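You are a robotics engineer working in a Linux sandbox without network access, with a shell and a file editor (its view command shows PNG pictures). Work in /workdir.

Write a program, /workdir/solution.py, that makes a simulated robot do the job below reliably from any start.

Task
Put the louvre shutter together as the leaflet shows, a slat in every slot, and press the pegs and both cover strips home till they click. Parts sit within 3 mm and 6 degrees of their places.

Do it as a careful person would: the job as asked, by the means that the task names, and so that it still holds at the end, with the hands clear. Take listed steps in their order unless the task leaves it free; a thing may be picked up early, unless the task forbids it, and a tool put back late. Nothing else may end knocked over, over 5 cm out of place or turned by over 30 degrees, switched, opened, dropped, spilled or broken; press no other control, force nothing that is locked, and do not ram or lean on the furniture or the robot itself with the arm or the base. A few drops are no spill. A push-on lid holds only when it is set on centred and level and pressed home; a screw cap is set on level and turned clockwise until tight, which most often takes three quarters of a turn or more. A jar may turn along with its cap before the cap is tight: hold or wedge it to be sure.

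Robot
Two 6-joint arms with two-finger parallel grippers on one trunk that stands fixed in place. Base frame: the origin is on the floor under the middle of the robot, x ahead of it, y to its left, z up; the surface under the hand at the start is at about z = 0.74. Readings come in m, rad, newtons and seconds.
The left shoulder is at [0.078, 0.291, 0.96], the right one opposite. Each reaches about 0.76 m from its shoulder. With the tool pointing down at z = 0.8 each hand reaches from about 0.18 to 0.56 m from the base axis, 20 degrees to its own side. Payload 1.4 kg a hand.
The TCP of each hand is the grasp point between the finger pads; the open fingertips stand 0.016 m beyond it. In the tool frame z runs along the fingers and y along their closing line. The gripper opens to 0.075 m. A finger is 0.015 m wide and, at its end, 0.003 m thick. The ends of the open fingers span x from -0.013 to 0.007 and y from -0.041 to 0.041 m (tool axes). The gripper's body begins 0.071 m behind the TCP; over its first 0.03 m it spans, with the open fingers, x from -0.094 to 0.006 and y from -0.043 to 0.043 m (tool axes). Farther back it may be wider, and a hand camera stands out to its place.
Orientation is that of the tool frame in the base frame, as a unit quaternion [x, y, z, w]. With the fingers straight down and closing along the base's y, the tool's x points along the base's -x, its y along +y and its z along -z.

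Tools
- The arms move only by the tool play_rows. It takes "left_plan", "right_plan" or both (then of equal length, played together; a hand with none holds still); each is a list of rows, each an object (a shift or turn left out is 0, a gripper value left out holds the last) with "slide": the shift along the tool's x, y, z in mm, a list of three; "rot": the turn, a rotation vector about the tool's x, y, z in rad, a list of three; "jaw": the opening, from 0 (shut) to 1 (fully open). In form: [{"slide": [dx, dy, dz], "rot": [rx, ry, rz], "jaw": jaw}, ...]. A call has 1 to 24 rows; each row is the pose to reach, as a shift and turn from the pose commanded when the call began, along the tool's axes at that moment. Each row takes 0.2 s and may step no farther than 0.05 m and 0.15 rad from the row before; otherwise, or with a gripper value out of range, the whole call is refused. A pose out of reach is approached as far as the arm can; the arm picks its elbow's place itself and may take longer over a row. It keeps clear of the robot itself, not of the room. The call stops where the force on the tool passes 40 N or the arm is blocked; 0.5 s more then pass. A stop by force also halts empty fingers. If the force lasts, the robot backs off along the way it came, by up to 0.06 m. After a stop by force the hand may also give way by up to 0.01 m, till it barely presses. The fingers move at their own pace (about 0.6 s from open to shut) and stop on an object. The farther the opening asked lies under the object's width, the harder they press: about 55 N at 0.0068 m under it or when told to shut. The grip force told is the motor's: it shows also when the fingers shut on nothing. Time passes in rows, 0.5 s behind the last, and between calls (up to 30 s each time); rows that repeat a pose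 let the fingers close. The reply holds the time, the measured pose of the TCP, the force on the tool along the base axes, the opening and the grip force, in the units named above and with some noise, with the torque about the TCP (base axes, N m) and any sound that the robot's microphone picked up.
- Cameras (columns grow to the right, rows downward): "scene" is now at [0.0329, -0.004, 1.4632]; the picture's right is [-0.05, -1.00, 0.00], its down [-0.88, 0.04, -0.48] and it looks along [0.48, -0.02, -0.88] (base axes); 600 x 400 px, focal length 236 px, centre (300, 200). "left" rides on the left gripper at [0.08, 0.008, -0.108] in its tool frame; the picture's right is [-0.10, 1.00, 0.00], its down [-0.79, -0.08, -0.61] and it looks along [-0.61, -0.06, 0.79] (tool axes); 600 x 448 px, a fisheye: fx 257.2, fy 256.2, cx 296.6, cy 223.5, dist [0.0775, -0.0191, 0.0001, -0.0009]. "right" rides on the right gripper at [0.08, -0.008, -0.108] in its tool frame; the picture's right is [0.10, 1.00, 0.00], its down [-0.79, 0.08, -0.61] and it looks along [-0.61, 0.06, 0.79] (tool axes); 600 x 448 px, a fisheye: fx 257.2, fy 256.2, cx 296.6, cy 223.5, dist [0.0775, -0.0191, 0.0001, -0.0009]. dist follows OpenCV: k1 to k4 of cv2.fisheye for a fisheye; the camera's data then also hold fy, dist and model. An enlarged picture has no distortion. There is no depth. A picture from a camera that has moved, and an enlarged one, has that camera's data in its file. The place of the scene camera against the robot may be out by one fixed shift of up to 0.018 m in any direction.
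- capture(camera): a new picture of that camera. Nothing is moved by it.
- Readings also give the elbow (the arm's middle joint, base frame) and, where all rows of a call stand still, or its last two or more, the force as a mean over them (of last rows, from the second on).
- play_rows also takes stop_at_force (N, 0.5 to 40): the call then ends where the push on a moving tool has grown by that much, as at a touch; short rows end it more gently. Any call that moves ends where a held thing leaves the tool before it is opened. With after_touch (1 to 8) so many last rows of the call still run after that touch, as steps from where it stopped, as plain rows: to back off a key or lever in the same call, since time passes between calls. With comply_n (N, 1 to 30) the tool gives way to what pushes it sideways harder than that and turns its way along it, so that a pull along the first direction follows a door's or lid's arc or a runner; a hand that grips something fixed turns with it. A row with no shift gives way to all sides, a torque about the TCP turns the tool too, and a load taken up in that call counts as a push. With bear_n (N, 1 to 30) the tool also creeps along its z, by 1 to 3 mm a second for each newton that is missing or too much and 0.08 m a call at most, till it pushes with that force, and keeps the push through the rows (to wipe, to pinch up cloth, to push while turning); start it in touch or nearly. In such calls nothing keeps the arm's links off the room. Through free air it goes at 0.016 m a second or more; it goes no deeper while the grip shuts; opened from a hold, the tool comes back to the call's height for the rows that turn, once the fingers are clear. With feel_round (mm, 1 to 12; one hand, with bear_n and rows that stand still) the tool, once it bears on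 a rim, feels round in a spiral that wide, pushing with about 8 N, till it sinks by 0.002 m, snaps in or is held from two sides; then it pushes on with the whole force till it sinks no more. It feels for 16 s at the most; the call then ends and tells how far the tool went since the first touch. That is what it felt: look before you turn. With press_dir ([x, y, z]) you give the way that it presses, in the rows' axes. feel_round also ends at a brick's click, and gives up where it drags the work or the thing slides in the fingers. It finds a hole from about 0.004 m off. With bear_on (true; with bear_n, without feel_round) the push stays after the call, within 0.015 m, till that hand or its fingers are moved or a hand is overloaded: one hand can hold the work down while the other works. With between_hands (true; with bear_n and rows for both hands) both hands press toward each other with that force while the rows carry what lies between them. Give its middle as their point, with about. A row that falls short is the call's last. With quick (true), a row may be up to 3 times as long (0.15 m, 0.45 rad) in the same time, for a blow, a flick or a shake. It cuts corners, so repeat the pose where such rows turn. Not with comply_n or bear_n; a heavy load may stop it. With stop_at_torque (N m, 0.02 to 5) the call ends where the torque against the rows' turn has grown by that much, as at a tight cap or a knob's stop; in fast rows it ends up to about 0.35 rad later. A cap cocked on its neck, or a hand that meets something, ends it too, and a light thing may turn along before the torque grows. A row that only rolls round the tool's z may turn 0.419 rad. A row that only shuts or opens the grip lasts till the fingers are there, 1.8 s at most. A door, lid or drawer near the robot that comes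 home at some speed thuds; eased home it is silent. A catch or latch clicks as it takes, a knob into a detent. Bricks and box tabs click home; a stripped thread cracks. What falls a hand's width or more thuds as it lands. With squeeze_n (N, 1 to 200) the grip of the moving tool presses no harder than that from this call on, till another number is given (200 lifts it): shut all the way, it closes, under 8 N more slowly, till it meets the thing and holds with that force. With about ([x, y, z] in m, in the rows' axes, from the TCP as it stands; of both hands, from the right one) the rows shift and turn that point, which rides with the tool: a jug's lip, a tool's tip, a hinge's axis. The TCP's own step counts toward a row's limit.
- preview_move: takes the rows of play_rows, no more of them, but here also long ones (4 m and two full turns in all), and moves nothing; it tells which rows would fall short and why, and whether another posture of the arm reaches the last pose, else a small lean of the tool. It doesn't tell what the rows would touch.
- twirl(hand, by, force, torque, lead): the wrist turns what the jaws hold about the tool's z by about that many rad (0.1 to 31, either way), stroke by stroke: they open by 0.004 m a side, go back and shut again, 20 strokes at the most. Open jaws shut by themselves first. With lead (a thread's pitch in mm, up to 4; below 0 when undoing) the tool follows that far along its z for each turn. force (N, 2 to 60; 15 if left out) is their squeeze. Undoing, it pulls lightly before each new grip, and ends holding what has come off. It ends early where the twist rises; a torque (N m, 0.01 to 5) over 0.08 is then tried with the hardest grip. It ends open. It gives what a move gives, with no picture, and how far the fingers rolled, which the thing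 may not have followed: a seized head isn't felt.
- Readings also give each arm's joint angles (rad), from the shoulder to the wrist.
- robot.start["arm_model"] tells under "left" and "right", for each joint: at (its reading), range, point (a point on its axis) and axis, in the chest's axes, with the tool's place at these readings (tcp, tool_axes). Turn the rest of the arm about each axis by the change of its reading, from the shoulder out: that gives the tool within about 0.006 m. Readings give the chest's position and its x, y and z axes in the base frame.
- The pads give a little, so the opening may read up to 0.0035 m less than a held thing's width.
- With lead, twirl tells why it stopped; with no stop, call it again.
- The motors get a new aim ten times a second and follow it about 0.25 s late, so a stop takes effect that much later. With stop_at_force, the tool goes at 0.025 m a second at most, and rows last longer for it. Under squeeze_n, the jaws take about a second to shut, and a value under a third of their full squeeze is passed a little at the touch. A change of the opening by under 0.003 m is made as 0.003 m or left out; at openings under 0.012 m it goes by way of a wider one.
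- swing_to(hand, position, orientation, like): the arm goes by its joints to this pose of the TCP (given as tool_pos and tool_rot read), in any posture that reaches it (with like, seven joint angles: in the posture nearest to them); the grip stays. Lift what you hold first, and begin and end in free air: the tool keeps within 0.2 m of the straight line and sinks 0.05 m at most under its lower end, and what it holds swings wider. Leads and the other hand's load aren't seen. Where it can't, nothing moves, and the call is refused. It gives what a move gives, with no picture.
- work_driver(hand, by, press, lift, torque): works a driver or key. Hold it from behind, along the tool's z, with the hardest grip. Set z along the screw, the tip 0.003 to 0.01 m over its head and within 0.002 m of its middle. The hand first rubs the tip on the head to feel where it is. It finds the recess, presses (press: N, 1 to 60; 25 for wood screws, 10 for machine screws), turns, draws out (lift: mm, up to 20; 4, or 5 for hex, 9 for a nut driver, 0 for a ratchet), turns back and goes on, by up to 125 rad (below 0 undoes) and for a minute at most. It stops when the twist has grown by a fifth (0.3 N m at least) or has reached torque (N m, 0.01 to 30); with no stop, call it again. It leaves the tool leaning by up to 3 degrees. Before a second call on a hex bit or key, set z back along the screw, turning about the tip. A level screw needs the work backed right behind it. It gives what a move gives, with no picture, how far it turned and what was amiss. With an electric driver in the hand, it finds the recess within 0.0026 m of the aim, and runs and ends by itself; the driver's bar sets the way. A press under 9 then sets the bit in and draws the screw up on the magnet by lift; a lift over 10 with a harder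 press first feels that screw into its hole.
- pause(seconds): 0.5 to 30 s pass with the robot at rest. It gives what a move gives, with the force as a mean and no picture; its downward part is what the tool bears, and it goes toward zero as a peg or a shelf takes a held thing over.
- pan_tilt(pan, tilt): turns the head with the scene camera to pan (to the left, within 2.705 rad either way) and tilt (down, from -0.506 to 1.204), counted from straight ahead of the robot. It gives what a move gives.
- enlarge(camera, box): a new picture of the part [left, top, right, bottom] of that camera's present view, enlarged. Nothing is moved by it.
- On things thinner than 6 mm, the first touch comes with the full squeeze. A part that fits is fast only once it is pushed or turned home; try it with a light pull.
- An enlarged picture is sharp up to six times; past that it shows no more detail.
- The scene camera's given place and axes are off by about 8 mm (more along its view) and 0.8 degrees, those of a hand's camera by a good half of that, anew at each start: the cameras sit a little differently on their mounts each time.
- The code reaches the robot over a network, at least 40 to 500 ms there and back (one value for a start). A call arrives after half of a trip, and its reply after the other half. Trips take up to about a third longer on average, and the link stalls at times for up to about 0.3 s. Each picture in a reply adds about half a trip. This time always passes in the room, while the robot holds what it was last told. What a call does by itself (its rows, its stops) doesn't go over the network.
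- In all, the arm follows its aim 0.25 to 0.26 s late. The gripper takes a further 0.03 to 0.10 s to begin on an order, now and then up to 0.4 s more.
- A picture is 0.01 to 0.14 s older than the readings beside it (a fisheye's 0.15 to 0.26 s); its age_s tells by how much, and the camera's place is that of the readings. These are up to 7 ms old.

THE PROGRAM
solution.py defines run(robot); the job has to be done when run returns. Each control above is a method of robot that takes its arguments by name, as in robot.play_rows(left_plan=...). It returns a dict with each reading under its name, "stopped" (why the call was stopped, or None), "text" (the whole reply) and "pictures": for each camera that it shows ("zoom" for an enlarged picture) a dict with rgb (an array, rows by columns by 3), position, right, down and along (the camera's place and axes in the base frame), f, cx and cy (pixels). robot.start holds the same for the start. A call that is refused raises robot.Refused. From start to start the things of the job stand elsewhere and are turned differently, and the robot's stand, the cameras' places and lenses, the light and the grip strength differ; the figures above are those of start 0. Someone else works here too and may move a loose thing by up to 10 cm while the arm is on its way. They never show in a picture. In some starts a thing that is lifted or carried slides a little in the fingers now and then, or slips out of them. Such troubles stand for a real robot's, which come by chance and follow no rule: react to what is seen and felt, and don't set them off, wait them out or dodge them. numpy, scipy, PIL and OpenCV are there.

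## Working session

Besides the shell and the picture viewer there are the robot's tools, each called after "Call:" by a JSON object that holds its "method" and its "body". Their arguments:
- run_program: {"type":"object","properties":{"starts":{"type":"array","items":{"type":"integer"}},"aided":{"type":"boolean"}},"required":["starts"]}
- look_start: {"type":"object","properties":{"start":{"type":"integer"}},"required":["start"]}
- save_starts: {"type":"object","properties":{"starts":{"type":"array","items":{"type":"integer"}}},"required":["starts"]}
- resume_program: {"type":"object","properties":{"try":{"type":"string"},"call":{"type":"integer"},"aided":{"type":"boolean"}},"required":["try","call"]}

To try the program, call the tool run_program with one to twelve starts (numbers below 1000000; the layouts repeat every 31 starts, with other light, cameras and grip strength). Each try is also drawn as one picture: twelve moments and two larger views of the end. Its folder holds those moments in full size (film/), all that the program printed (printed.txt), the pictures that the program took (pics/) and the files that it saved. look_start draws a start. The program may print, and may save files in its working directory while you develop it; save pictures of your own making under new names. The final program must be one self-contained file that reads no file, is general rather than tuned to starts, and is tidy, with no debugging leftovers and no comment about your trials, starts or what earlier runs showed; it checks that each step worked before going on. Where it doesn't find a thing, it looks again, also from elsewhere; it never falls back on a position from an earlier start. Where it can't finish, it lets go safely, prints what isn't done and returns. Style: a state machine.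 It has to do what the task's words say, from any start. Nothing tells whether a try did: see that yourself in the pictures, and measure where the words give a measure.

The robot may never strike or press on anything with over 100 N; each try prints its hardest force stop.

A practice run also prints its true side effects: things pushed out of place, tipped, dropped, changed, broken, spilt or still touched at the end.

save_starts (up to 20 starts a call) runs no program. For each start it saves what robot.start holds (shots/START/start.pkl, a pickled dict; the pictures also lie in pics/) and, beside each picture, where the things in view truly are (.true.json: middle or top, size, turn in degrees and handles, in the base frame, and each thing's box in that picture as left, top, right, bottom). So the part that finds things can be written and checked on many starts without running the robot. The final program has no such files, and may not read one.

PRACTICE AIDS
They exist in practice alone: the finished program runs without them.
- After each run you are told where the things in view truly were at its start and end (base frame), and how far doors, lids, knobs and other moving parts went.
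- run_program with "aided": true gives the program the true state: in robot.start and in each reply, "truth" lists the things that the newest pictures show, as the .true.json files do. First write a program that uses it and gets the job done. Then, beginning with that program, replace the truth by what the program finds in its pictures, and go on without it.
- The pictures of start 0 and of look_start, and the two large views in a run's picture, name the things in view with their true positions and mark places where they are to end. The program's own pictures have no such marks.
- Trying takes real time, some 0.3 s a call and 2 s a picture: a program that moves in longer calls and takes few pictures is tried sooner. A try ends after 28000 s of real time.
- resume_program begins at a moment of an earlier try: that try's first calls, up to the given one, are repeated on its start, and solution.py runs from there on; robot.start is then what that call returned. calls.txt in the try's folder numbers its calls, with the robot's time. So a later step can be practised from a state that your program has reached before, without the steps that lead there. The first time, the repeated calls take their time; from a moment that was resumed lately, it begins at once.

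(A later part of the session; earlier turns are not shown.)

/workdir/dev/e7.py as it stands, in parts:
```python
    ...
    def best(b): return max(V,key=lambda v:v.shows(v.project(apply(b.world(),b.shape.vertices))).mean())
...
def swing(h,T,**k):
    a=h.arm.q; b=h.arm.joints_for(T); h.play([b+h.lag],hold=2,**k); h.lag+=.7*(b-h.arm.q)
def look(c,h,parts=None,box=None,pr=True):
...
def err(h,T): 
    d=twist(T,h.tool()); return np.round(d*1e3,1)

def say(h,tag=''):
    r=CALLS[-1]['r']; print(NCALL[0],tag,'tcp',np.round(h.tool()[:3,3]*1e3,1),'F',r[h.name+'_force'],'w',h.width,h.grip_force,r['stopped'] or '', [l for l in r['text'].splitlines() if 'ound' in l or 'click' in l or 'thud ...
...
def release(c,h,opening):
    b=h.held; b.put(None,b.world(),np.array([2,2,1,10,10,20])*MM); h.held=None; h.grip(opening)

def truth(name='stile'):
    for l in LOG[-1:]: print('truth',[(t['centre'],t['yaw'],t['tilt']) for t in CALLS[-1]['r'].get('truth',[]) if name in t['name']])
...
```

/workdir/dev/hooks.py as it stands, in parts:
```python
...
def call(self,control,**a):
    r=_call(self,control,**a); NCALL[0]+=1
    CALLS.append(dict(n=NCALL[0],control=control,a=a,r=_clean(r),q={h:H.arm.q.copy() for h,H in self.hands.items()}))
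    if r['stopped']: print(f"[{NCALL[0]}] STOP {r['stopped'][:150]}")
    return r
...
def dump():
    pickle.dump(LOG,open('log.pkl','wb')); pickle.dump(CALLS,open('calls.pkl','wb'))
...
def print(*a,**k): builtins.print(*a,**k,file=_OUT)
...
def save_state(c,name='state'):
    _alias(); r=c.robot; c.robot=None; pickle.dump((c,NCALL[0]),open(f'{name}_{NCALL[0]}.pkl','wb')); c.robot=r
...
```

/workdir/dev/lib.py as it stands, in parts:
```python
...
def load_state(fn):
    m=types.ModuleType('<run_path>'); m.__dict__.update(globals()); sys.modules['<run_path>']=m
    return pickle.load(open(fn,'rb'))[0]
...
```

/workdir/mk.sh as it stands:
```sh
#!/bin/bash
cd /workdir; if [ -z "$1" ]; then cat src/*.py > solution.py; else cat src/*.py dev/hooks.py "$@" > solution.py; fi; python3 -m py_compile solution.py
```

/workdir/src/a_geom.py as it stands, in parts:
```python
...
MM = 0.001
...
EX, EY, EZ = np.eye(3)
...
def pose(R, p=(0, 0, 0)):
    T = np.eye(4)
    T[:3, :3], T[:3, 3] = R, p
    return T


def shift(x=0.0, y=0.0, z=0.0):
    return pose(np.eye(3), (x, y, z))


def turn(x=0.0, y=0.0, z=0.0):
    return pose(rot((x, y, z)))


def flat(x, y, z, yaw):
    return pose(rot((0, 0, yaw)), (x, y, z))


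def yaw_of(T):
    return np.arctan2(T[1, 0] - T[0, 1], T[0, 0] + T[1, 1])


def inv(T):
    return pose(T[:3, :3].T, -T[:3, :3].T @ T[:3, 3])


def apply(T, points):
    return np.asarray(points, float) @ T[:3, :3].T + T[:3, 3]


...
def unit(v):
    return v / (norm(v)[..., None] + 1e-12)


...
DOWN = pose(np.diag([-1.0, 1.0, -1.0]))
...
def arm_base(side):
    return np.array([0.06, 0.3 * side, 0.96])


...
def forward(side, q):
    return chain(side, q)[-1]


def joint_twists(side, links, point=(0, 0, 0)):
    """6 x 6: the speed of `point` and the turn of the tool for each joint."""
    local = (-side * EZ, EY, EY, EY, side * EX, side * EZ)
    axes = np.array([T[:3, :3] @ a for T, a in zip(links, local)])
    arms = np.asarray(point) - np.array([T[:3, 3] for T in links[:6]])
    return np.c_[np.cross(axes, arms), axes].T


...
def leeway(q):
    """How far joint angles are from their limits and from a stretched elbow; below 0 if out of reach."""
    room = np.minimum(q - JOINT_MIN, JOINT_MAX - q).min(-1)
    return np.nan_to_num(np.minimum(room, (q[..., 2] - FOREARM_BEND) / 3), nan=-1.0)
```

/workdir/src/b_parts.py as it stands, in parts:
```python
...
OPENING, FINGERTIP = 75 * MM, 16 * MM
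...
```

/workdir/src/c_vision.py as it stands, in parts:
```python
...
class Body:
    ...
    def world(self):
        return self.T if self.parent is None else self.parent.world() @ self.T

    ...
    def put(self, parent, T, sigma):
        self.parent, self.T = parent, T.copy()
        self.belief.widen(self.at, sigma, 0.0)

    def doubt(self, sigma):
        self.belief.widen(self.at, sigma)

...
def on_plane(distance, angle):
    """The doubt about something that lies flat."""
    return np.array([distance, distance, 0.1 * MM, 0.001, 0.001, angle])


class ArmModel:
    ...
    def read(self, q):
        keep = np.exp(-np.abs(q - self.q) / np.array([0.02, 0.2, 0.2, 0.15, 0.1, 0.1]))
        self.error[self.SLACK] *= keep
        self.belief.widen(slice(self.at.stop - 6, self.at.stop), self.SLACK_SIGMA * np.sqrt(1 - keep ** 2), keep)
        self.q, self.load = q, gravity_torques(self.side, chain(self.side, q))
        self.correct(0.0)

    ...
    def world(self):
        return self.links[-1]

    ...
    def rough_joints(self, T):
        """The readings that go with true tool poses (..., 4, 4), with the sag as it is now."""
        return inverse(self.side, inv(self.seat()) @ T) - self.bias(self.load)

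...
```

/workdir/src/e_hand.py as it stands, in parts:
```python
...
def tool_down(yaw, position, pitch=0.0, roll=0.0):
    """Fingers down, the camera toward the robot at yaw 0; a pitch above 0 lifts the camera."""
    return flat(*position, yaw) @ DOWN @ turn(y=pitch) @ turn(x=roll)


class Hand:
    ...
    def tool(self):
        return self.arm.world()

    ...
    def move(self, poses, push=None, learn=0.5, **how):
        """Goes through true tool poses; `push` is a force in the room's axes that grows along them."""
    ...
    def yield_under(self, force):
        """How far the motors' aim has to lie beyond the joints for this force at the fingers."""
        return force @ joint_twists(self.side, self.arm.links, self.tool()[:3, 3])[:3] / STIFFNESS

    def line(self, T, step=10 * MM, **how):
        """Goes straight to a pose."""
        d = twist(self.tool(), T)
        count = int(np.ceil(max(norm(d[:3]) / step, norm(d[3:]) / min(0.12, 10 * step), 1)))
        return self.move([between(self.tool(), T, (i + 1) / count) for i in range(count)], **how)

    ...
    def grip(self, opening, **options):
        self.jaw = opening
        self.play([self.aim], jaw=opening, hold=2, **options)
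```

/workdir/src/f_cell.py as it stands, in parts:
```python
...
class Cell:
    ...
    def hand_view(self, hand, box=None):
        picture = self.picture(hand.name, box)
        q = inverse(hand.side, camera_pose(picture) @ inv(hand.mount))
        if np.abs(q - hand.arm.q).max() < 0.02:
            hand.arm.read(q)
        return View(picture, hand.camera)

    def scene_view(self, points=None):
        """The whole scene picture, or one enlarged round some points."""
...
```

Call:
{"method": "run_program", "body": {"starts": [12,14], "aided": true}}

```text
start 12: the program ran to its end; ended at 109 s after 43 calls; force stops 0; side effects: none; picture: runs/018_start12/film.png
truly, at the start (base frame, m): slotted stile middle [0.696, -0.009, 0.756], turned -89.0 degrees; slotted stile middle [0.663, -0.354, 0.756], turned -5.0 degrees; tenoned rail middle [0.48, -0.051, 0.756], turned 130.0 degrees; tenoned rail middle [0.569, -0.2, 0.756], turned 123.0 degrees; louvre slat middle [0.359, 0.207, 0.768], turned 4.0 degrees; louvre slat middle [0.392, 0.209, 0.768], turned 4.0 degrees; louvre slat middle [0.425, 0.211, 0.768], turned 4.0 degrees; louvre slat middle [0.458, 0.214, 0.768], turned 4.0 degrees; louvre slat middle [0.491, 0.216, 0.768], turned 4.0 degrees; louvre slat middle [0.524, 0.218, 0.768], turned 4.0 degrees; louvre slat middle [0.557, 0.221, 0.768], turned 4.0 degrees; louvre slat middle [0.59, 0.223, 0.768], turned 4.0 degrees; louvre slat middle [0.623, 0.225, 0.768], turned 4.0 degrees; walnut peg middle [0.391, -0.184, 0.765], turned 98.0 degrees; walnut peg middle [0.395, -0.216, 0.765], turned 98.0 degrees; walnut peg middle [0.4, -0.247, 0.765], turned 98.0 degrees
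truly, at the end (base frame, m): slotted stile middle [0.626, -0.011, 0.756], turned -85.0 degrees; slotted stile middle [0.663, -0.354, 0.756], turned -5.0 degrees; tenoned rail middle [0.48, -0.051, 0.756], turned 130.0 degrees; tenoned rail middle [0.53, -0.219, 0.756], turned 129.0 degrees; louvre slat middle [0.359, 0.207, 0.768], turned 4.0 degrees; louvre slat middle [0.392, 0.209, 0.768], turned 4.0 degrees; louvre slat middle [0.425, 0.211, 0.768], turned 4.0 degrees; louvre slat middle [0.458, 0.214, 0.768], turned 4.0 degrees; louvre slat middle [0.491, 0.216, 0.768], turned 4.0 degrees; louvre slat middle [0.524, 0.218, 0.768], turned 4.0 degrees; louvre slat middle [0.557, 0.221, 0.768], turned 4.0 degrees; louvre slat middle [0.59, 0.223, 0.768], turned 4.0 degrees; louvre slat middle [0.623, 0.225, 0.768], turned 4.0 degrees; walnut peg middle [0.391, -0.184, 0.765], turned 98.0 degrees; walnut peg middle [0.395, -0.216, 0.765], turned 98.0 degrees; walnut peg middle [0.4, -0.247, 0.765], turned 98.0 degrees

start 14: the program ran to its end; ended at 107 s after 48 calls; force stops 1, the hardest at 40 N; side effects: none; picture: runs/018_start14/film.png
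truly, at the start (base frame, m): slotted stile middle [0.631, -0.093, 0.756], turned -95.0 degrees; slotted stile middle [0.686, -0.451, 0.756], turned 154.0 degrees; tenoned rail middle [0.4, -0.056, 0.756], turned -180.0 degrees; tenoned rail middle [0.509, -0.025, 0.756], turned 163.0 degrees; louvre slat middle [0.386, 0.17, 0.768], turned -3.0 degrees; louvre slat middle [0.419, 0.169, 0.768], turned -3.0 degrees; louvre slat middle [0.452, 0.167, 0.768], turned -3.0 degrees; louvre slat middle [0.485, 0.165, 0.768], turned -3.0 degrees; louvre slat middle [0.517, 0.163, 0.768], turned -3.0 degrees; louvre slat middle [0.55, 0.162, 0.768], turned -3.0 degrees; louvre slat middle [0.583, 0.16, 0.768], turned -3.0 degrees; louvre slat middle [0.616, 0.158, 0.768], turned -3.0 degrees; louvre slat middle [0.649, 0.156, 0.768], turned -3.0 degrees; walnut peg middle [0.408, -0.2, 0.765], turned 69.0 degrees; walnut peg middle [0.396, -0.23, 0.765], turned 69.0 degrees; walnut peg middle [0.385, -0.26, 0.765], turned 69.0 degrees
truly, at the end (base frame, m): slotted stile middle [0.585, -0.092, 0.756], turned -97.0 degrees; slotted stile middle [0.686, -0.451, 0.756], turned 154.0 degrees; tenoned rail middle [0.4, -0.056, 0.756], turned -180.0 degrees; tenoned rail middle [0.517, -0.021, 0.756], turned 170.0 degrees; louvre slat middle [0.386, 0.17, 0.768], turned -3.0 degrees; louvre slat middle [0.419, 0.169, 0.768], turned -3.0 degrees; louvre slat middle [0.452, 0.167, 0.768], turned -3.0 degrees; louvre slat middle [0.485, 0.165, 0.768], turned -3.0 degrees; louvre slat middle [0.517, 0.163, 0.768], turned -3.0 degrees; louvre slat middle [0.55, 0.162, 0.768], turned -3.0 degrees; louvre slat middle [0.583, 0.16, 0.768], turned -3.0 degrees; louvre slat middle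 [0.616, 0.158, 0.768], turned -3.0 degrees; louvre slat middle [0.649, 0.156, 0.768], turned -3.0 degrees; walnut peg middle [0.408, -0.2, 0.765], turned 69.0 degrees; walnut peg middle [0.396, -0.23, 0.765], turned 69.0 degrees; walnut peg middle [0.385, -0.26, 0.765], turned 69.0 degrees
```

```bash
cd /workdir; for s in 12 14; do tail -n +11 runs/018_start$s/out.txt | cut -c1-220; done
```

```text
[ 0.6073  0.1628 -0.7776] [ 0.7136 -0.1248  0.772 ] 0.6766779251691474
16 rail:0.95/198/2.7 stile:0.88/211/1.4 stile:0.66/157/0.6
[0.1606 1.0149 1.0701 0.4208 1.4962 1.525 ]
19 stile:0.88/180/0.5 rail:0.92/140/0.5 stile:0.26/20/0.1
20 touch tcp [ 704.  -127.9  785.1] F [-0.4, 0.9, 1.0] w 0.0 35.8  []
21 pressed tcp [ 702.6 -128.3  783.2] F [-0.5, -0.5, 5.1] w 0.0 35.7  []
22 drag tcp [ 693.6 -131.7  783. ] F [3.3, 0.8, 2.7] w 0.0 35.5  []
[ 0.7081 -0.0049  0.756 ]
23 drag tcp [ 679.2 -134.4  783.2] F [1.9, 0.9, 4.4] w 0.0 35.6  []
[ 0.7081 -0.0049  0.756 ]
24 drag tcp [ 646.4 -141.   761.9] F [0.8, 0.4, 2.5] w 0.0 36.2  []
[ 0.7081 -0.0049  0.756 ]
26 stile:0.42/209/34.5
[ 0.7081 -0.0049  0.756 ] -1.5613021629020207
truth [([0.66, -0.011, 0.758], -89.0, 90), ([0.663, -0.354, 0.756], -5.0, 0)]
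[ 0.6074  0.1628 -0.7776] [ 0.7133 -0.1249  0.772 ] 0.6763322723133073
30 rail:0.87/183/5.7 stile:0.52/155/1.1 stile:0.46/195/29.1
[0.1526 1.0131 1.0749 0.4122 1.4822 1.517 ]
33 rail:0.89/159/1.6 stile:0.26/178/1.5 stile:0.34/30/0.2
34 touch tcp [ 679.5 -129.   791.2] F [0.3, -0.1, 0.7] w 0.0 41.1  []
[35] STOP stopped in row 5 (right hand): the arm was blocked (hand on something outside); the commanded pose is now the measured one
35 pressed tcp [ 683.5 -128.6  794.2] F [1.5, 0.1, -0.2] w 0.0 40.8 stopped in row 5 (right hand): the arm was blocked (hand on something outside); the commanded pose is now the measured one []
[36] STOP stopped in row 24 (right hand): the arm was blocked (hand on something outside); the commanded pose is now the measured one
36 drag tcp [ 677.5 -130.4  792.9] F [0.3, -0.2, -0.6] w 0.0 40.8 stopped in row 24 (right hand): the arm was blocked (hand on something outside); the commanded pose is now the measured one []
[ 0.6793 -0.0059  0.756 ]
[37] STOP stopped in row 24 (right hand): the arm was blocked (hand on something outside); the commanded pose is now the measured one
37 drag tcp [ 665.3 -133.5  792.4] F [0.7, 0.4, 0.7] w 0.0 40.9 stopped in row 24 (right hand): the arm was blocked (hand on something outside); the commanded pose is now the measured one []
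[ 0.6793 -0.0059  0.756 ]
39 drag tcp [ 617.2 -145.4  762.7] F [2.2, -0.2, 8.1] w 0.0 41.0  []
[ 0.6793 -0.0059  0.756 ]
41 stile:0.66/190/36.9
[ 0.6422 -0.0064  0.7559] -1.4948318153988236
truth [([0.626, -0.011, 0.756], -85.0, 180), ([0.663, -0.354, 0.756], -5.0, 0)]
[ 0.3425 -0.029  -0.9391] [0.3523 1.1018 1.0439 0.6756 1.7167 1.9848]
16 stile:0.89/344/4.2 rail:0.88/160/0.5 rail:0.87/98/0.6
18 stile:0.88/331/3.2 rail:0.89/139/0.3 rail:0.94/30/0.2
20 down tcp [605.9 -82.7 769.2] F [-1.2, 0.0, 1.0] w 0.056 0.0  []
21 grip tcp [614.2 -79.4 779.9] F [-3.1, 0.1, 1.7] w 0.0358 50.6  []
23 lifted tcp [589.4 -82.2 816.1] F [-2.2, -0.7, -1.4] w 0.0358 49.3  []
24 stile:0.78/114/11.5
[[-0.9997 -0.001   0.0225 -0.0003]
 [-0.001   1.      0.0025 -0.0003]
 [-0.0225  0.0025 -0.9997  0.0211]
 [ 0.      0.      0.      1.    ]]
truth [([0.616, -0.095, 0.795], -95.0, 18), ([0.686, -0.451, 0.756], 154.0, 0)]
31 stile:0.84/238/6.7
[ 0.5071 -0.0345 -0.8612] [0.4544 0.74   1.8236 0.1053 1.8272 2.0522]
33 stile:0.87/310/6.2 rail:0.88/172/3.0 rail:0.60/127/0.3 stile:0.38/143/1.9
35 stile:0.90/304/2.6 rail:0.94/134/0.5 rail:0.51/112/0.3 stile:0.00/37/0.1
37 down tcp [528.7 -79.4 780.7] F [-1.8, -0.5, 2.4] w 0.0554 0.1  []
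[38] STOP stopped in row 1 (right hand): the force on the tool passed its limit at 40 N (the readings are from after the stop); the commanded pose is now the me
38 grip tcp [533.7 -75.4 787.9] F [-0.9, 0.6, 0.0] w 0.0381 0.1 stopped in row 1 (right hand): the force on the tool passed its limit at 40 N (the readings are from after the stop); the commanded pose is now the measured
40 lifted tcp [507.4 -75.6 820.6] F [1.0, -0.4, -0.3] w 0.0381 0.0  []
41 stile:0.49/109/16.9
[[-0.9992 -0.0355  0.0187 -0.0083]
 [-0.0347  0.9985  0.0416 -0.003 ]
 [-0.0201  0.0409 -0.999   0.0173]
 [ 0.      0.      0.      1.    ]]
truth [([0.585, -0.092, 0.756], -97.0, 0), ([0.686, -0.451, 0.756], 154.0, 0)]
48 stile:0.00/213/0.0
```

View /workdir/runs/018_start14/film.png

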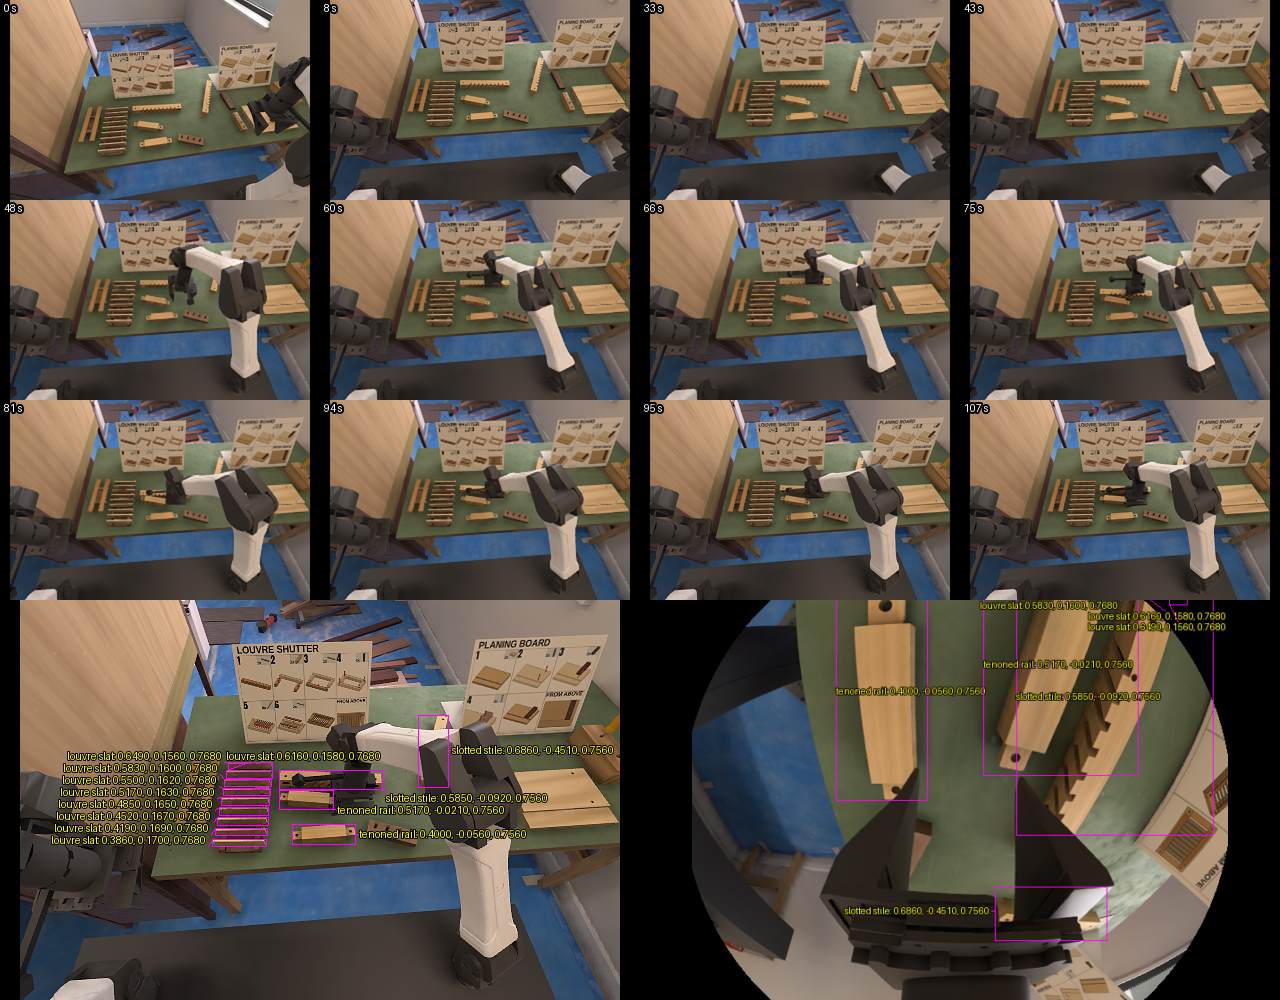

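```bash
cd /workdir; cat > dev/x1.py <<'E'
def run(robot):
    try:
        c=load_state(robot,'/workdir/runs/018_start12/state_14.pkl'); h=c.right; A=c.A; base=arm_base(-1)
        def txt(): print('   ',CALLS[-1]['r']['text'][:420].replace('\n',' | ').split('left_tool_pos')[0])
        W=A.world(); sg=np.sign(W[:3,1]@(W[:3,3]-base)); rho=.52; best=[]
        for fl in (0,np.pi):
            for p in (-.3,0,.3):
                G=shift(x=.13)@turn(x=sg*rho)@shift(z=.016-.001)@turn(z=fl)@DOWN@turn(y=p); best.append((float(leeway(h.arm.rough_joints(W@G))),fl,p,G))
        print([b[:3] for b in best]); G=max(best,key=lambda b:b[0])[3]
        swing(h,W@G@shift(z=-.08),jaw=OPENING); look(c,h,c.parts[:4]); h.line(A.world()@G@shift(z=-.04),hold=2); look(c,h,c.parts[:4]); h.line(A.world()@G@shift(z=-.03),jaw=.056)
        h.line(A.world()@G,.004); say(h,'down'); print(err(h,A.world()@G)); h.grip(0,squeeze_n=12); say(h,'grip'); c.hand_view(h); h.grip(0,squeeze_n=25); say(h,'grip');  h.grip(0,squeeze_n=200); say(h,'grip')
        A.put(h.arm,inv(h.tool())@A.world()@turn(x=sg*rho*.7),np.array([2,3,3,150,30,30])*MM); h.held=A
        h.line(shift(x=-.02,z=.05)@h.tool(),hold=2); say(h,'lifted'); look(c,h,[A]); print(A.T,inv(G)); c.scene_view(); h.grip(0);truth()
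        U=flat(.40,.0,.756,yaw_of(W)+.0); U=shift(x=-.04)@W if 0 else U@shift(x=-.0)
        U=flat(.335,-.03,.756,yaw_of(W))
        h.line(shift(z=.03)@h.tool()); swing(h,shift(z=.07)@U@inv(A.T)); look(c,h,[A]); print(A.T); h.line(U@inv(A.T),.004); release(c,h,.06); h.line(shift(z=.06)@h.tool(),hold=2); look(c,h,[A])
        c.scene_view(); h.grip(0); truth(); save_state(c)
        for pitch in (0,-.5):
            P=apply(A.world(),[0,.004,.016]); az=np.arctan2(*(P-base)[1::-1]); T=tool_down(az,P,pitch)@shift(-.003 if pitch else 0,0,-.016)
            swing(h,shift(z=.03)@T); look(c,h,[A]); h.line(T,.003); say(h,'touch')
            for F in (4,8,12,16,20):
                h.move([T]*2,push=-F*EZ); say(h,f'press {F}'); print('   off',(forward(-1,h.aim)-forward(-1,h.arm.q))[:3,3]*1e3, err(h,T))
            h.line(shift(z=.004)@T); h.line(T,.003)
            for F in (10,20,30):
                r=c.call('play_rows',right_plan=[{}]*12,bear_n=F,bear_on=True,press_dir=(-EZ@forward(-1,h.aim)[:3,:3]).tolist()); say(h,f'bear {F}'); txt(); print('   ',err(h,T)); c.call('pause',seconds=1); say(h,'pause')
            r=c.call('play_rows',right_plan=[{'slide':(EZ*30@forward(-1,h.arm.q)[:3,:3]).tolist()}]*3); say(h,'up 30'); print(err(h,T)); h.aim=h.arm.q.copy(); h.line(shift(z=.05)@T); print(err(h,shift(z=.05)@T))
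    except Exception: print(traceback.format_exc())
    finally: dump()
E
./mk.sh dev/e7.py dev/x1.py; ls runs/018_start12/*.pkl
```

```text
runs/018_start12/calls.pkl
runs/018_start12/log.pkl
runs/018_start12/state_14.pkl
```

Call:
{"method": "resume_program", "body": {"try": "018_start12", "call": 14, "aided": true}}

```text
start 12: the program ran to its end; ended at 53 s after 2 calls; force stops 0; side effects: none; picture: runs/019_start12/film.png
truly, at the start (base frame, m): slotted stile middle [0.696, -0.009, 0.756], turned -89.0 degrees; slotted stile middle [0.663, -0.354, 0.756], turned -5.0 degrees; tenoned rail middle [0.48, -0.051, 0.756], turned 130.0 degrees; tenoned rail middle [0.569, -0.2, 0.756], turned 123.0 degrees; louvre slat middle [0.359, 0.207, 0.768], turned 4.0 degrees; louvre slat middle [0.392, 0.209, 0.768], turned 4.0 degrees; louvre slat middle [0.425, 0.211, 0.768], turned 4.0 degrees; louvre slat middle [0.458, 0.214, 0.768], turned 4.0 degrees; louvre slat middle [0.491, 0.216, 0.768], turned 4.0 degrees; louvre slat middle [0.524, 0.218, 0.768], turned 4.0 degrees; louvre slat middle [0.557, 0.221, 0.768], turned 4.0 degrees; louvre slat middle [0.59, 0.223, 0.768], turned 4.0 degrees; louvre slat middle [0.623, 0.225, 0.768], turned 4.0 degrees; walnut peg middle [0.391, -0.184, 0.765], turned 98.0 degrees; walnut peg middle [0.395, -0.216, 0.765], turned 98.0 degrees; walnut peg middle [0.4, -0.247, 0.765], turned 98.0 degrees
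truly, at the end (base frame, m): slotted stile middle [0.696, -0.009, 0.756], turned -89.0 degrees; slotted stile middle [0.663, -0.354, 0.756], turned -5.0 degrees; tenoned rail middle [0.48, -0.051, 0.756], turned 130.0 degrees; tenoned rail middle [0.569, -0.2, 0.756], turned 123.0 degrees; louvre slat middle [0.359, 0.207, 0.768], turned 4.0 degrees; louvre slat middle [0.392, 0.209, 0.768], turned 4.0 degrees; louvre slat middle [0.425, 0.211, 0.768], turned 4.0 degrees; louvre slat middle [0.458, 0.214, 0.768], turned 4.0 degrees; louvre slat middle [0.491, 0.216, 0.768], turned 4.0 degrees; louvre slat middle [0.524, 0.218, 0.768], turned 4.0 degrees; louvre slat middle [0.557, 0.221, 0.768], turned 4.0 degrees; louvre slat middle [0.59, 0.223, 0.768], turned 4.0 degrees; louvre slat middle [0.623, 0.225, 0.768], turned 4.0 degrees; walnut peg middle [0.391, -0.184, 0.765], turned 98.0 degrees; walnut peg middle [0.395, -0.216, 0.765], turned 98.0 degrees; walnut peg middle [0.4, -0.247, 0.765], turned 98.0 degrees
```

```bash
cd /workdir; cat runs/019_start12/out.txt | cut -c1-250
```

```text
[(-1.0, 0, -0.3), (-1.0, 0, 0), (-1.0, 0, 0.3), (-1.0, 3.141592653589793, -0.3), (-1.0, 3.141592653589793, 0), (-1.0, 3.141592653589793, 0.3)]
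16 stile:0.86/196/6.7 rail:0.82/172/0.6 stile:0.60/264/0.6
Traceback (most recent call last):
  File "solution.py", line 995, in run
    swing(h,W@G@shift(z=-.08),jaw=OPENING); look(c,h,c.parts[:4]); h.line(A.world()@G@shift(z=-.04),hold=2); look(c,h,c.parts[:4]); h.line(A.world()@G@shift(z=-.03),jaw=.056)
                                                                   ~~~~~~^^^^^^^^^^^^^^^^^^^^^^^^^^^^^^^^^^
  File "solution.py", line 814, in line
    return self.move([between(self.tool(), T, (i + 1) / count) for i in range(count)], **how)
           ~~~~~~~~~^^^^^^^^^^^^^^^^^^^^^^^^^^^^^^^^^^^^^^^^^^^^^^^^^^^^^^^^^^^^^^^^^^^^^^^^^
  File "solution.py", line 796, in move
    goal = self.arm.joints_for(T)
  File "solution.py", line 449, in joints_for
    raise Setback('a pose is out of reach')
<run_path>.Setback: a pose is out of reach
```

```bash
cd /workdir; python3 - <<'E'
s=open('dev/x1.py').read()
s=s.replace("        W=A.world(); sg=",'''        W=A.world(); sg=np.sign(W[:3,1]@(W[:3,3]-base)); P=apply(W,[.125,.010*sg,.016])
        az=np.arctan2(*(P-base)[1::-1]); R=tool_down(az-np.pi/2,(0,0,0),0,-.72)
        def T(): return pose(R[:3,:3],apply(A.world(),[.125,.010*sg,.016]))@shift(z=-.016)
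        way=unit(W[:3,0]*1.0-sg*W[:3,1])
        swing(h,shift(x=-.03,z=.06)@T()); look(c,h,c.parts[:4]); h.grip(0); print(h.arm.q)
        h.line(shift(z=.012)@T(),hold=2); look(c,h,c.parts[:4]); T0=T(); h.line(T0,.003); say(h,'touch')
        h.move([T0]*3,push=-4*EZ); say(h,'pressed')
        for k in range(1,4):
            h.move([pose(np.eye(3),way*.015*k)@T0],push=-4*EZ,step=.004); say(h,'drag')
        h.move([shift(z=.05)@h.tool()],hold=2); A.T=pose(np.eye(3),way*.03)@A.T; A.doubt(on_plane(.012,.1)); look(c,h,[A]); print(A.world()[:3,3],yaw_of(A.world())); c.scene_view(); h.grip(OPENING);truth()
        W=A.world(); sg=''',1)
open('dev/x1.py','w').write(s)
E
./mk.sh dev/e7.py dev/x1.py
```

```text
(no output)
```

Call:
{"method": "resume_program", "body": {"try": "018_start12", "call": 14, "aided": true}}

```text
start 12: the program ran to its end; ended at 175 s after 73 calls; force stops 0; side effects: none; picture: runs/020_start12/film.png
truly, at the start (base frame, m): slotted stile middle [0.696, -0.009, 0.756], turned -89.0 degrees; slotted stile middle [0.663, -0.354, 0.756], turned -5.0 degrees; tenoned rail middle [0.48, -0.051, 0.756], turned 130.0 degrees; tenoned rail middle [0.569, -0.2, 0.756], turned 123.0 degrees; louvre slat middle [0.359, 0.207, 0.768], turned 4.0 degrees; louvre slat middle [0.392, 0.209, 0.768], turned 4.0 degrees; louvre slat middle [0.425, 0.211, 0.768], turned 4.0 degrees; louvre slat middle [0.458, 0.214, 0.768], turned 4.0 degrees; louvre slat middle [0.491, 0.216, 0.768], turned 4.0 degrees; louvre slat middle [0.524, 0.218, 0.768], turned 4.0 degrees; louvre slat middle [0.557, 0.221, 0.768], turned 4.0 degrees; louvre slat middle [0.59, 0.223, 0.768], turned 4.0 degrees; louvre slat middle [0.623, 0.225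, 0.768], turned 4.0 degrees; walnut peg middle [0.391, -0.184, 0.765], turned 98.0 degrees; walnut peg middle [0.395, -0.216, 0.765], turned 98.0 degrees; walnut peg middle [0.4, -0.247, 0.765], turned 98.0 degrees
truly, at the end (base frame, m): slotted stile middle [0.707, -0.006, 0.756], turned -84.0 degrees; slotted stile middle [0.663, -0.354, 0.756], turned -5.0 degrees; tenoned rail middle [0.48, -0.051, 0.756], turned 130.0 degrees; tenoned rail middle [0.569, -0.2, 0.756], turned 123.0 degrees; louvre slat middle [0.359, 0.207, 0.768], turned 4.0 degrees; louvre slat middle [0.392, 0.209, 0.768], turned 4.0 degrees; louvre slat middle [0.425, 0.211, 0.768], turned 4.0 degrees; louvre slat middle [0.458, 0.214, 0.768], turned 4.0 degrees; louvre slat middle [0.491, 0.216, 0.768], turned 4.0 degrees; louvre slat middle [0.524, 0.218, 0.768], turned 4.0 degrees; louvre slat middle [0.557, 0.221, 0.768], turned 4.0 degrees; louvre slat middle [0.59, 0.223, 0.768], turned 4.0 degrees; louvre slat middle [0.623, 0.225, 0.768], turned 4.0 degrees; walnut peg middle [0.391, -0.184, 0.765], turned 98.0 degrees; walnut peg middle [0.395, -0.216, 0.765], turned 98.0 degrees; walnut peg middle [0.4, -0.247, 0.765], turned 98.0 degrees
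```

```bash
cd /workdir; cat runs/020_start12/out.txt | cut -c1-330
```

```text
16 stile:0.90/207/1.8 rail:0.94/183/1.2 stile:0.64/143/0.3
[0.1658 1.0109 1.1063 0.3484 1.5031 1.5411]
19 stile:0.88/184/0.8 rail:0.93/129/0.5 stile:0.25/18/0.1
20 touch tcp [ 711.2 -132.3  787.4] F [0.7, 0.8, 0.4] w 0.0 36.2  []
21 pressed tcp [ 709.1 -132.3  783.4] F [1.8, 2.2, 3.2] w 0.0 36.0  []
22 drag tcp [ 700.9 -139.1  782.9] F [2.7, 0.8, 2.6] w 0.0 35.3  []
23 drag tcp [ 689.8 -148.4  782.7] F [2.0, 1.5, 3.2] w 0.0 35.4  []
24 drag tcp [ 678.5 -157.   782.7] F [2.6, 0.9, 3.0] w 0.0 35.4  []
26 stile:0.90/168/26.8
[ 0.7069 -0.0087  0.756 ] -1.5763486788946388
truth [([0.694, -0.011, 0.756], -90.0, 0), ([0.663, -0.354, 0.756], -5.0, 0)]
[(-1.0, 0, -0.3), (0.07379526228013862, 0, 0), (0.08320969242088223, 0, 0.3), (0.04023386003143938, 3.141592653589793, -0.3), (-1.0, 3.141592653589793, 0), (-1.0, 3.141592653589793, 0.3)]
30 stile:0.92/209/1.7 rail:0.91/210/1.9 stile:0.54/44/0.3
32 stile:0.88/194/2.8 rail:0.92/173/0.2 stile:0.60/21/0.2
34 down tcp [ 699.8 -137.2  773.2] F [2.0, -0.4, 1.3] w 0.0556 0.1  []
[  1.    3.8  -2.7 -10.6   4.2   1. ]
[35] STOP stopped in row 3 (right hand): the held thing left the tool; the commanded pose is now the measured one
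35 grip tcp [ 704.3 -137.2  778.9] F [-4.0, -0.1, 1.8] w 0.0268 0.3 stopped in row 3 (right hand): the held thing left the tool; the commanded pose is now the measured one []
37 grip tcp [ 704.2 -135.3  781.6] F [2.3, 0.6, -1.6] w 0.0 25.0  []
38 grip tcp [ 699.9 -136.7  775.1] F [-4.2, -0.7, 0.0] w 0.0 24.6  []
39 lifted tcp [ 677.6 -134.8  813.8] F [-0.5, 0.2, -0.1] w 0.0 24.7  []
40 stile:0.63/63/3.1
[[-0.9461  0.0154  0.3235  0.1173]
 [ 0.0592  0.9903  0.126  -0.0026]
 [-0.3184  0.1383 -0.9378  0.0577]
 [ 0.      0.      0.      1.    ]] [[-0.9553 -0.1468  0.2565  0.1198]
 [ 0.      0.8678  0.4969  0.    ]
 [-0.2955  0.4747 -0.8291  0.0527]
 [ 0.      0.      0.      1.    ]]
truth [([0.707, -0.006, 0.756], -84.0, 0), ([0.663, -0.354, 0.756], -5.0, 0)]
45 stile:0.23/99/0.5
[[-0.9461  0.0154  0.3235  0.1173]
 [ 0.0592  0.9903  0.126  -0.0026]
 [-0.3184  0.1383 -0.9378  0.0577]
 [ 0.      0.      0.      1.    ]]
49 stile:0.31/232/11.6
truth [([0.707, -0.006, 0.756], -84.0, 0), ([0.663, -0.354, 0.756], -5.0, 0)]
53 stile:0.27/378/4.6
54 touch tcp [336.4 -28.1 790.9] F [0.7, -0.3, 1.1] w 0.0 39.0  []
55 press 4 tcp [334.5 -30.5 783.7] F [0.5, 0.0, 0.1] w 0.0 38.4  []
   off [ 3.5768 -0.5407 -3.6904] [ 2.5  0.6  7.9 -1.  10.8  1.1]
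56 press 8 tcp [332.8 -32.4 774.6] F [0.3, -1.0, -0.4] w 0.0 39.3  []
   off [ 4.0298  0.2016 -3.6381] [ 5.1  0.4 16.9 -1.1 20.2 -2.8]
57 press 12 tcp [332.5 -31.7 766.2] F [-2.3, -1.1, 0.9] w 0.0 39.2  []
   off [ 3.3949 -1.3145 -3.8871] [ 4.8  1.1 25.4 -0.9 15.8 -2.6]
58 press 16 tcp [331.6 -33.7 758.6] F [0.4, -0.9, 0.3] w 0.0 39.0  []
   off [ 2.5981 -1.0774 -4.9803] [ 6.8  0.4 33.  -1.  26.5 -0.7]
59 press 20 tcp [331.3 -33.8 757.5] F [0.5, 1.1, 4.8] w 0.0 38.9  []
   off [  2.4652  -1.3511 -12.5148] [ 7.1  0.5 34.1 -1.1 26.6 -0.9]
62 bear 10 tcp [336.4 -28.1 757.1] F [0.2, -1.2, 5.6] w 0.0 38.7  []
    time: 127.4 | 
    [-0.4  1.  34.4 -0.7 -3.7 -2.5]
63 pause tcp [336.2 -27.9 756.8] F [-1.7, -0.9, 9.7] w 0.0 38.6  []
64 bear 20 tcp [336.6 -27.9 756.3] F [-2.5, -1.3, 17.9] w 0.0 38.9  []
    time: 132.1 | 
    [-0.8  1.  35.3 -0.7  2.2 -0.3]
65 pause tcp [336.4 -27.7 756.2] F [-1.9, -2.0, 19.8] w 0.0 39.0  []
66 bear 30 tcp [336.2 -27.4 755.6] F [-2.6, -2.6, 28.6] w 0.0 39.1  []
    time: 136.7 | 
    [-0.9  1.7 35.9 -1.3 14.5 -1.5]
67 pause tcp [336.2 -27.4 755.6] F [-1.6, -2.8, 29.3] w 0.0 38.3  []
68 up 30 tcp [336.5 -27.9 756.4] F [-0.2, -0.2, 16.7] w 0.0 39.3  []
[-0.7  1.  35.1 -0.7  2.5 -0.3]
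[  1.2  -0.9  37.2  -0.7 -18.    0.4]
71 stile:0.29/337/10.1
72 touch tcp [336.1 -31.4 786.1] F [-0.5, -0.1, 0.4] w 0.0 38.6  []
73 press 4 tcp [333.5 -32.9 777.2] F [-0.8, -0.4, 0.5] w 0.0 38.6  []
   off [ 1.4099  1.3577 32.7756] [ 6.5 -0.4 12.2  3.4 -0.3 -2.9]
74 press 8 tcp [325.5 -40.8 767.6] F [0.9, 0.8, -0.1] w 0.0 39.0  []
   off [-0.9498 -0.6977 31.1442] [21.  -0.4 15.2  4.  49.7 -3. ]
75 press 12 tcp [317.8 -48.3 758.9] F [0.2, 0.0, 0.1] w 0.0 39.0  []
   off [-0.9398 -0.532  31.0444] [34.6 -0.4 17.8  5.4 91.8 -3.8]
76 press 16 tcp [311.7 -53.8 750.4] F [0.3, -0.7, 0.8] w 0.0 38.9  []
   off [-1.0021 -0.8531 32.0316] [ 45.9  -0.1  21.3   3.5 124.8  -1.6]
77 press 20 tcp [306.5 -59.  744.7] F [0.4, 0.0, 0.6] w 0.0 39.0  []
   off [-1.0291 -0.8037 31.0003] [ 55.   -0.1  22.7   4.  152.3   0.8]
80 bear 10 tcp [344.9 -19.9 757.4] F [-4.5, -3.5, 12.3] w 0.0 38.8  []
    time: 160.1 | 
    [  0.9   0.9  37.8   2.7 -68.9  -2. ]
81 pause tcp [345.5 -20.6 757.4] F [-3.8, -3.9, 11.9] w 0.0 39.4  []
82 bear 20 tcp [345.4 -20.5 757. ] F [-7.0, -7.5, 21.1] w 0.0 38.6  []
    time: 164.9 | 
    [  1.1   0.2  38.2   4.2 -68.6  -0.8]
83 pause tcp [345.4 -20.5 757. ] F [-7.2, -7.5, 19.7] w 0.0 38.7  []
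84 bear 30 tcp [345.4 -20.3 756.5] F [-11.1, -10.1, 30.9] w 0.0 39.1  []
    time: 169.6 | 
    [  1.2   0.3  38.7   5.2 -68.9  -1.4]
85 pause tcp [345.4 -20.3 756.5] F [-11.2, -10.8, 31.1] w 0.0 38.9  []
86 up 30 tcp [345.7 -20.4 758.2] F [-0.5, -0.2, 1.3] w 0.0 39.2  []
[  0.4  -0.   37.3   3.9 -68.6  -2.2]
[-25.4  -0.6 -23.2   0.8 -51.9  -4.4]
```

```bash
cd /workdir; cat > dev/x1.py <<'E'
def run(robot):
    try:
        c=load_state(robot,'/workdir/runs/018_start12/state_14.pkl'); h=c.right; A=c.A; base=arm_base(-1)
        W=A.world(); sg=np.sign(W[:3,1]@(W[:3,3]-base)); out=sg*W[:3,1]; az=np.arctan2(out[1],out[0])
        R=tool_down(az-np.pi/2,(0,0,0),0,-.8)
        def T(): return pose(R[:3,:3],apply(A.world(),[.135,.018*sg,.016]))@shift(z=-.006)@shift(y=.003*np.sign(R[2,1]))
        way=-out; print(h.arm.rough_joints(T()))
        swing(h,shift(x=-.03,z=.06)@T()); look(c,h,c.parts[:4]); h.grip(0)
        h.line(shift(z=.015)@T(),hold=2); look(c,h,c.parts[:4]); T0=T(); h.line(T0,.003); say(h,'touch')
        h.move([T0]*2,push=-2*EZ); say(h,'pressed')
        for k in range(1,5):
            h.move([pose(np.eye(3),way*.012*k)@T0],push=-2*EZ+1.5*way,step=.004); say(h,'drag')
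        h.move([shift(z=.05)@h.tool()],hold=2); A.T=pose(np.eye(3),way*.015)@A.T@turn(z=-.2*sg); A.doubt(on_plane(.012,.1)); look(c,h,[A]); print(A.world()[:3,3],yaw_of(A.world())); c.scene_view(); h.grip(0);truth()
        b=min(c.rails,key=lambda b:b.T[0,3])
        for pitch in (0,-.5):
            def T(): P=apply(b.world(),[0,0,.016]); return tool_down(np.arctan2(*(P-base)[1::-1]),P,pitch)@shift(-.005 if pitch else 0,0,-.016)
            swing(h,shift(z=.03)@T()); look(c,h,c.rails); T0=T(); h.line(T0,.003); say(h,'touch')
            for F in (4,8,10,12,14,16,20,24,28):
                ok=h.move([T0],push=-F*EZ); say(h,f'press {F}'); print('   off',np.round((forward(-1,h.aim)-forward(-1,h.arm.q))[:3,3]*1e3), err(h,T0),CALLS[-1]['r']['time'])
                if not ok: break
            h.line(shift(z=.004)@T0); h.line(T0,.003); J=joint_twists(-1,h.arm.links,h.tool()[:3,3])[:3]; d=unit(J@h.yield_under(-EZ)); print(d)
            c.call('play_rows',right_plan=[{}]*12,bear_n=25*float(-d[2]),press_dir=(d@h.tool()[:3,:3]).tolist()); say(h,f'bear'); print(CALLS[-1]['r']['text'][-300:]); print('   ',err(h,T0)); c.call('pause',seconds=1); say(h,'pause')
            h.line(shift(z=.05)@T0); print(err(h,shift(z=.05)@T0))
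    except Exception: print(traceback.format_exc())
    finally: dump()
E
./mk.sh dev/e7.py dev/x1.py
```

```text
(no output)
```

Call:
{"method": "resume_program", "body": {"try": "018_start12", "call": 14, "aided": true}}

```text
start 12: the program ran to its end; ended at 72 s after 15 calls; force stops 0; side effects: none; picture: runs/021_start12/film.png
truly, at the start (base frame, m): slotted stile middle [0.696, -0.009, 0.756], turned -89.0 degrees; slotted stile middle [0.663, -0.354, 0.756], turned -5.0 degrees; tenoned rail middle [0.48, -0.051, 0.756], turned 130.0 degrees; tenoned rail middle [0.569, -0.2, 0.756], turned 123.0 degrees; louvre slat middle [0.359, 0.207, 0.768], turned 4.0 degrees; louvre slat middle [0.392, 0.209, 0.768], turned 4.0 degrees; louvre slat middle [0.425, 0.211, 0.768], turned 4.0 degrees; louvre slat middle [0.458, 0.214, 0.768], turned 4.0 degrees; louvre slat middle [0.491, 0.216, 0.768], turned 4.0 degrees; louvre slat middle [0.524, 0.218, 0.768], turned 4.0 degrees; louvre slat middle [0.557, 0.221, 0.768], turned 4.0 degrees; louvre slat middle [0.59, 0.223, 0.768], turned 4.0 degrees; louvre slat middle [0.623, 0.225, 0.768], turned 4.0 degrees; walnut peg middle [0.391, -0.184, 0.765], turned 98.0 degrees; walnut peg middle [0.395, -0.216, 0.765], turned 98.0 degrees; walnut peg middle [0.4, -0.247, 0.765], turned 98.0 degrees
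truly, at the end (base frame, m): slotted stile middle [0.677, -0.01, 0.756], turned -97.0 degrees; slotted stile middle [0.663, -0.354, 0.756], turned -5.0 degrees; tenoned rail middle [0.48, -0.051, 0.756], turned 130.0 degrees; tenoned rail middle [0.565, -0.2, 0.756], turned 126.0 degrees; louvre slat middle [0.359, 0.207, 0.768], turned 4.0 degrees; louvre slat middle [0.392, 0.209, 0.768], turned 4.0 degrees; louvre slat middle [0.425, 0.211, 0.768], turned 4.0 degrees; louvre slat middle [0.458, 0.214, 0.768], turned 4.0 degrees; louvre slat middle [0.491, 0.216, 0.768], turned 4.0 degrees; louvre slat middle [0.524, 0.218, 0.768], turned 4.0 degrees; louvre slat middle [0.557, 0.221, 0.768], turned 4.0 degrees; louvre slat middle [0.59, 0.223, 0.768], turned 4.0 degrees; louvre slat middle [0.623, 0.225, 0.768], turned 4.0 degrees; walnut peg middle [0.391, -0.184, 0.765], turned 98.0 degrees; walnut peg middle [0.395, -0.216, 0.765], turned 98.0 degrees; walnut peg middle [0.4, -0.247, 0.765], turned 98.0 degrees
```

```bash
cd /workdir; cat runs/021_start12/out.txt | cut -c1-200
```

```text
[0.189  1.2688 0.9259 0.2129 1.6894 1.7292]
16 rail:0.93/190/3.1 stile:0.87/179/1.7 stile:0.54/165/1.0
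19 stile:0.89/169/1.0 rail:0.93/121/0.5
20 touch tcp [ 725.7 -140.2  778.8] F [-1.4, -0.5, 0.7] w 0.0 36.1  []
21 pressed tcp [ 725.2 -140.5  777.8] F [0.3, 0.4, 2.7] w 0.0 35.7  []
22 drag tcp [ 715.1 -139.7  779. ] F [1.6, 0.8, 2.0] w 0.0 35.7  []
23 drag tcp [ 705.4 -140.8  780.7] F [2.3, -0.3, 2.2] w 0.0 35.7  []
24 drag tcp [ 693.9 -141.1  781.7] F [3.0, -0.5, 2.4] w 0.0 35.5  []
25 drag tcp [ 681.6 -141.4  781.7] F [2.7, -0.1, 2.1] w 0.0 35.6  []
27 stile:0.92/161/3.9
[ 0.6891 -0.0064  0.756 ] -1.6982125814219962
truth [([0.677, -0.01, 0.756], -97.0, 0), ([0.663, -0.354, 0.756], -5.0, 0)]
Traceback (most recent call last):
  File "solution.py", line 1002, in run
    swing(h,shift(z=.03)@T()); look(c,h,c.rails); T0=T(); h.line(T0,.003); say(h,'touch')
    ~~~~~^^^^^^^^^^^^^^^^^^^^
  File "solution.py", line 954, in swing
    a=h.arm.q; b=h.arm.joints_for(T); h.play([b+h.lag],hold=2,**k); h.lag+=.7*(b-h.arm.q)
                 ~~~~~~~~~~~~~~~~^^^
  File "solution.py", line 449, in joints_for
    raise Setback('a pose is out of reach')
<run_path>.Setback: a pose is out of reach
```

```bash
cd /workdir; python3 - <<'E'
s=open('dev/x1.py').read()
a=s.index("        W=A.world()"); b=s.index("        b=min(c.rails")
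s=s[:a]+"        h.grip(0)\n"+s[b:]
s=s.replace("for pitch in (0,-.5):","for yaw,pitch in ((-1.4,0),(0,-.5)):").replace("np.arctan2(*(P-base)[1::-1]),P,pitch","yaw+np.arctan2(*(P-base)[1::-1]),P,pitch")
open('dev/x1.py','w').write(s)
E
./mk.sh dev/e7.py dev/x1.py
```

```text
(no output)
```

Call:
{"method": "resume_program", "body": {"try": "018_start12", "call": 14, "aided": true}}

```text
start 12: the program ran to its end; ended at 94 s after 28 calls; force stops 0; side effects: lv rail is still touched; picture: runs/022_start12/film.png
truly, at the start (base frame, m): slotted stile middle [0.696, -0.009, 0.756], turned -89.0 degrees; slotted stile middle [0.663, -0.354, 0.756], turned -5.0 degrees; tenoned rail middle [0.48, -0.051, 0.756], turned 130.0 degrees; tenoned rail middle [0.569, -0.2, 0.756], turned 123.0 degrees; louvre slat middle [0.359, 0.207, 0.768], turned 4.0 degrees; louvre slat middle [0.392, 0.209, 0.768], turned 4.0 degrees; louvre slat middle [0.425, 0.211, 0.768], turned 4.0 degrees; louvre slat middle [0.458, 0.214, 0.768], turned 4.0 degrees; louvre slat middle [0.491, 0.216, 0.768], turned 4.0 degrees; louvre slat middle [0.524, 0.218, 0.768], turned 4.0 degrees; louvre slat middle [0.557, 0.221, 0.768], turned 4.0 degrees; louvre slat middle [0.59, 0.223, 0.768], turned 4.0 degrees; louvre slat middle [0.623, 0.225, 0.768], turned 4.0 degrees; walnut peg middle [0.391, -0.184, 0.765], turned 98.0 degrees; walnut peg middle [0.395, -0.216, 0.765], turned 98.0 degrees; walnut peg middle [0.4, -0.247, 0.765], turned 98.0 degrees
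truly, at the end (base frame, m): slotted stile middle [0.696, -0.009, 0.756], turned -89.0 degrees; slotted stile middle [0.663, -0.354, 0.756], turned -5.0 degrees; tenoned rail middle [0.46, -0.065, 0.756], turned 130.0 degrees; tenoned rail middle [0.569, -0.2, 0.756], turned 123.0 degrees; louvre slat middle [0.359, 0.207, 0.768], turned 4.0 degrees; louvre slat middle [0.392, 0.209, 0.768], turned 4.0 degrees; louvre slat middle [0.425, 0.211, 0.768], turned 4.0 degrees; louvre slat middle [0.458, 0.214, 0.768], turned 4.0 degrees; louvre slat middle [0.491, 0.216, 0.768], turned 4.0 degrees; louvre slat middle [0.524, 0.218, 0.768], turned 4.0 degrees; louvre slat middle [0.557, 0.221, 0.768], turned 4.0 degrees; louvre slat middle [0.59, 0.223, 0.768], turned 4.0 degrees; louvre slat middle [0.623, 0.225, 0.768], turned 4.0 degrees; walnut peg middle [0.391, -0.184, 0.765], turned 98.0 degrees; walnut peg middle [0.395, -0.216, 0.765], turned 98.0 degrees; walnut peg middle [0.4, -0.247, 0.765], turned 98.0 degrees
```

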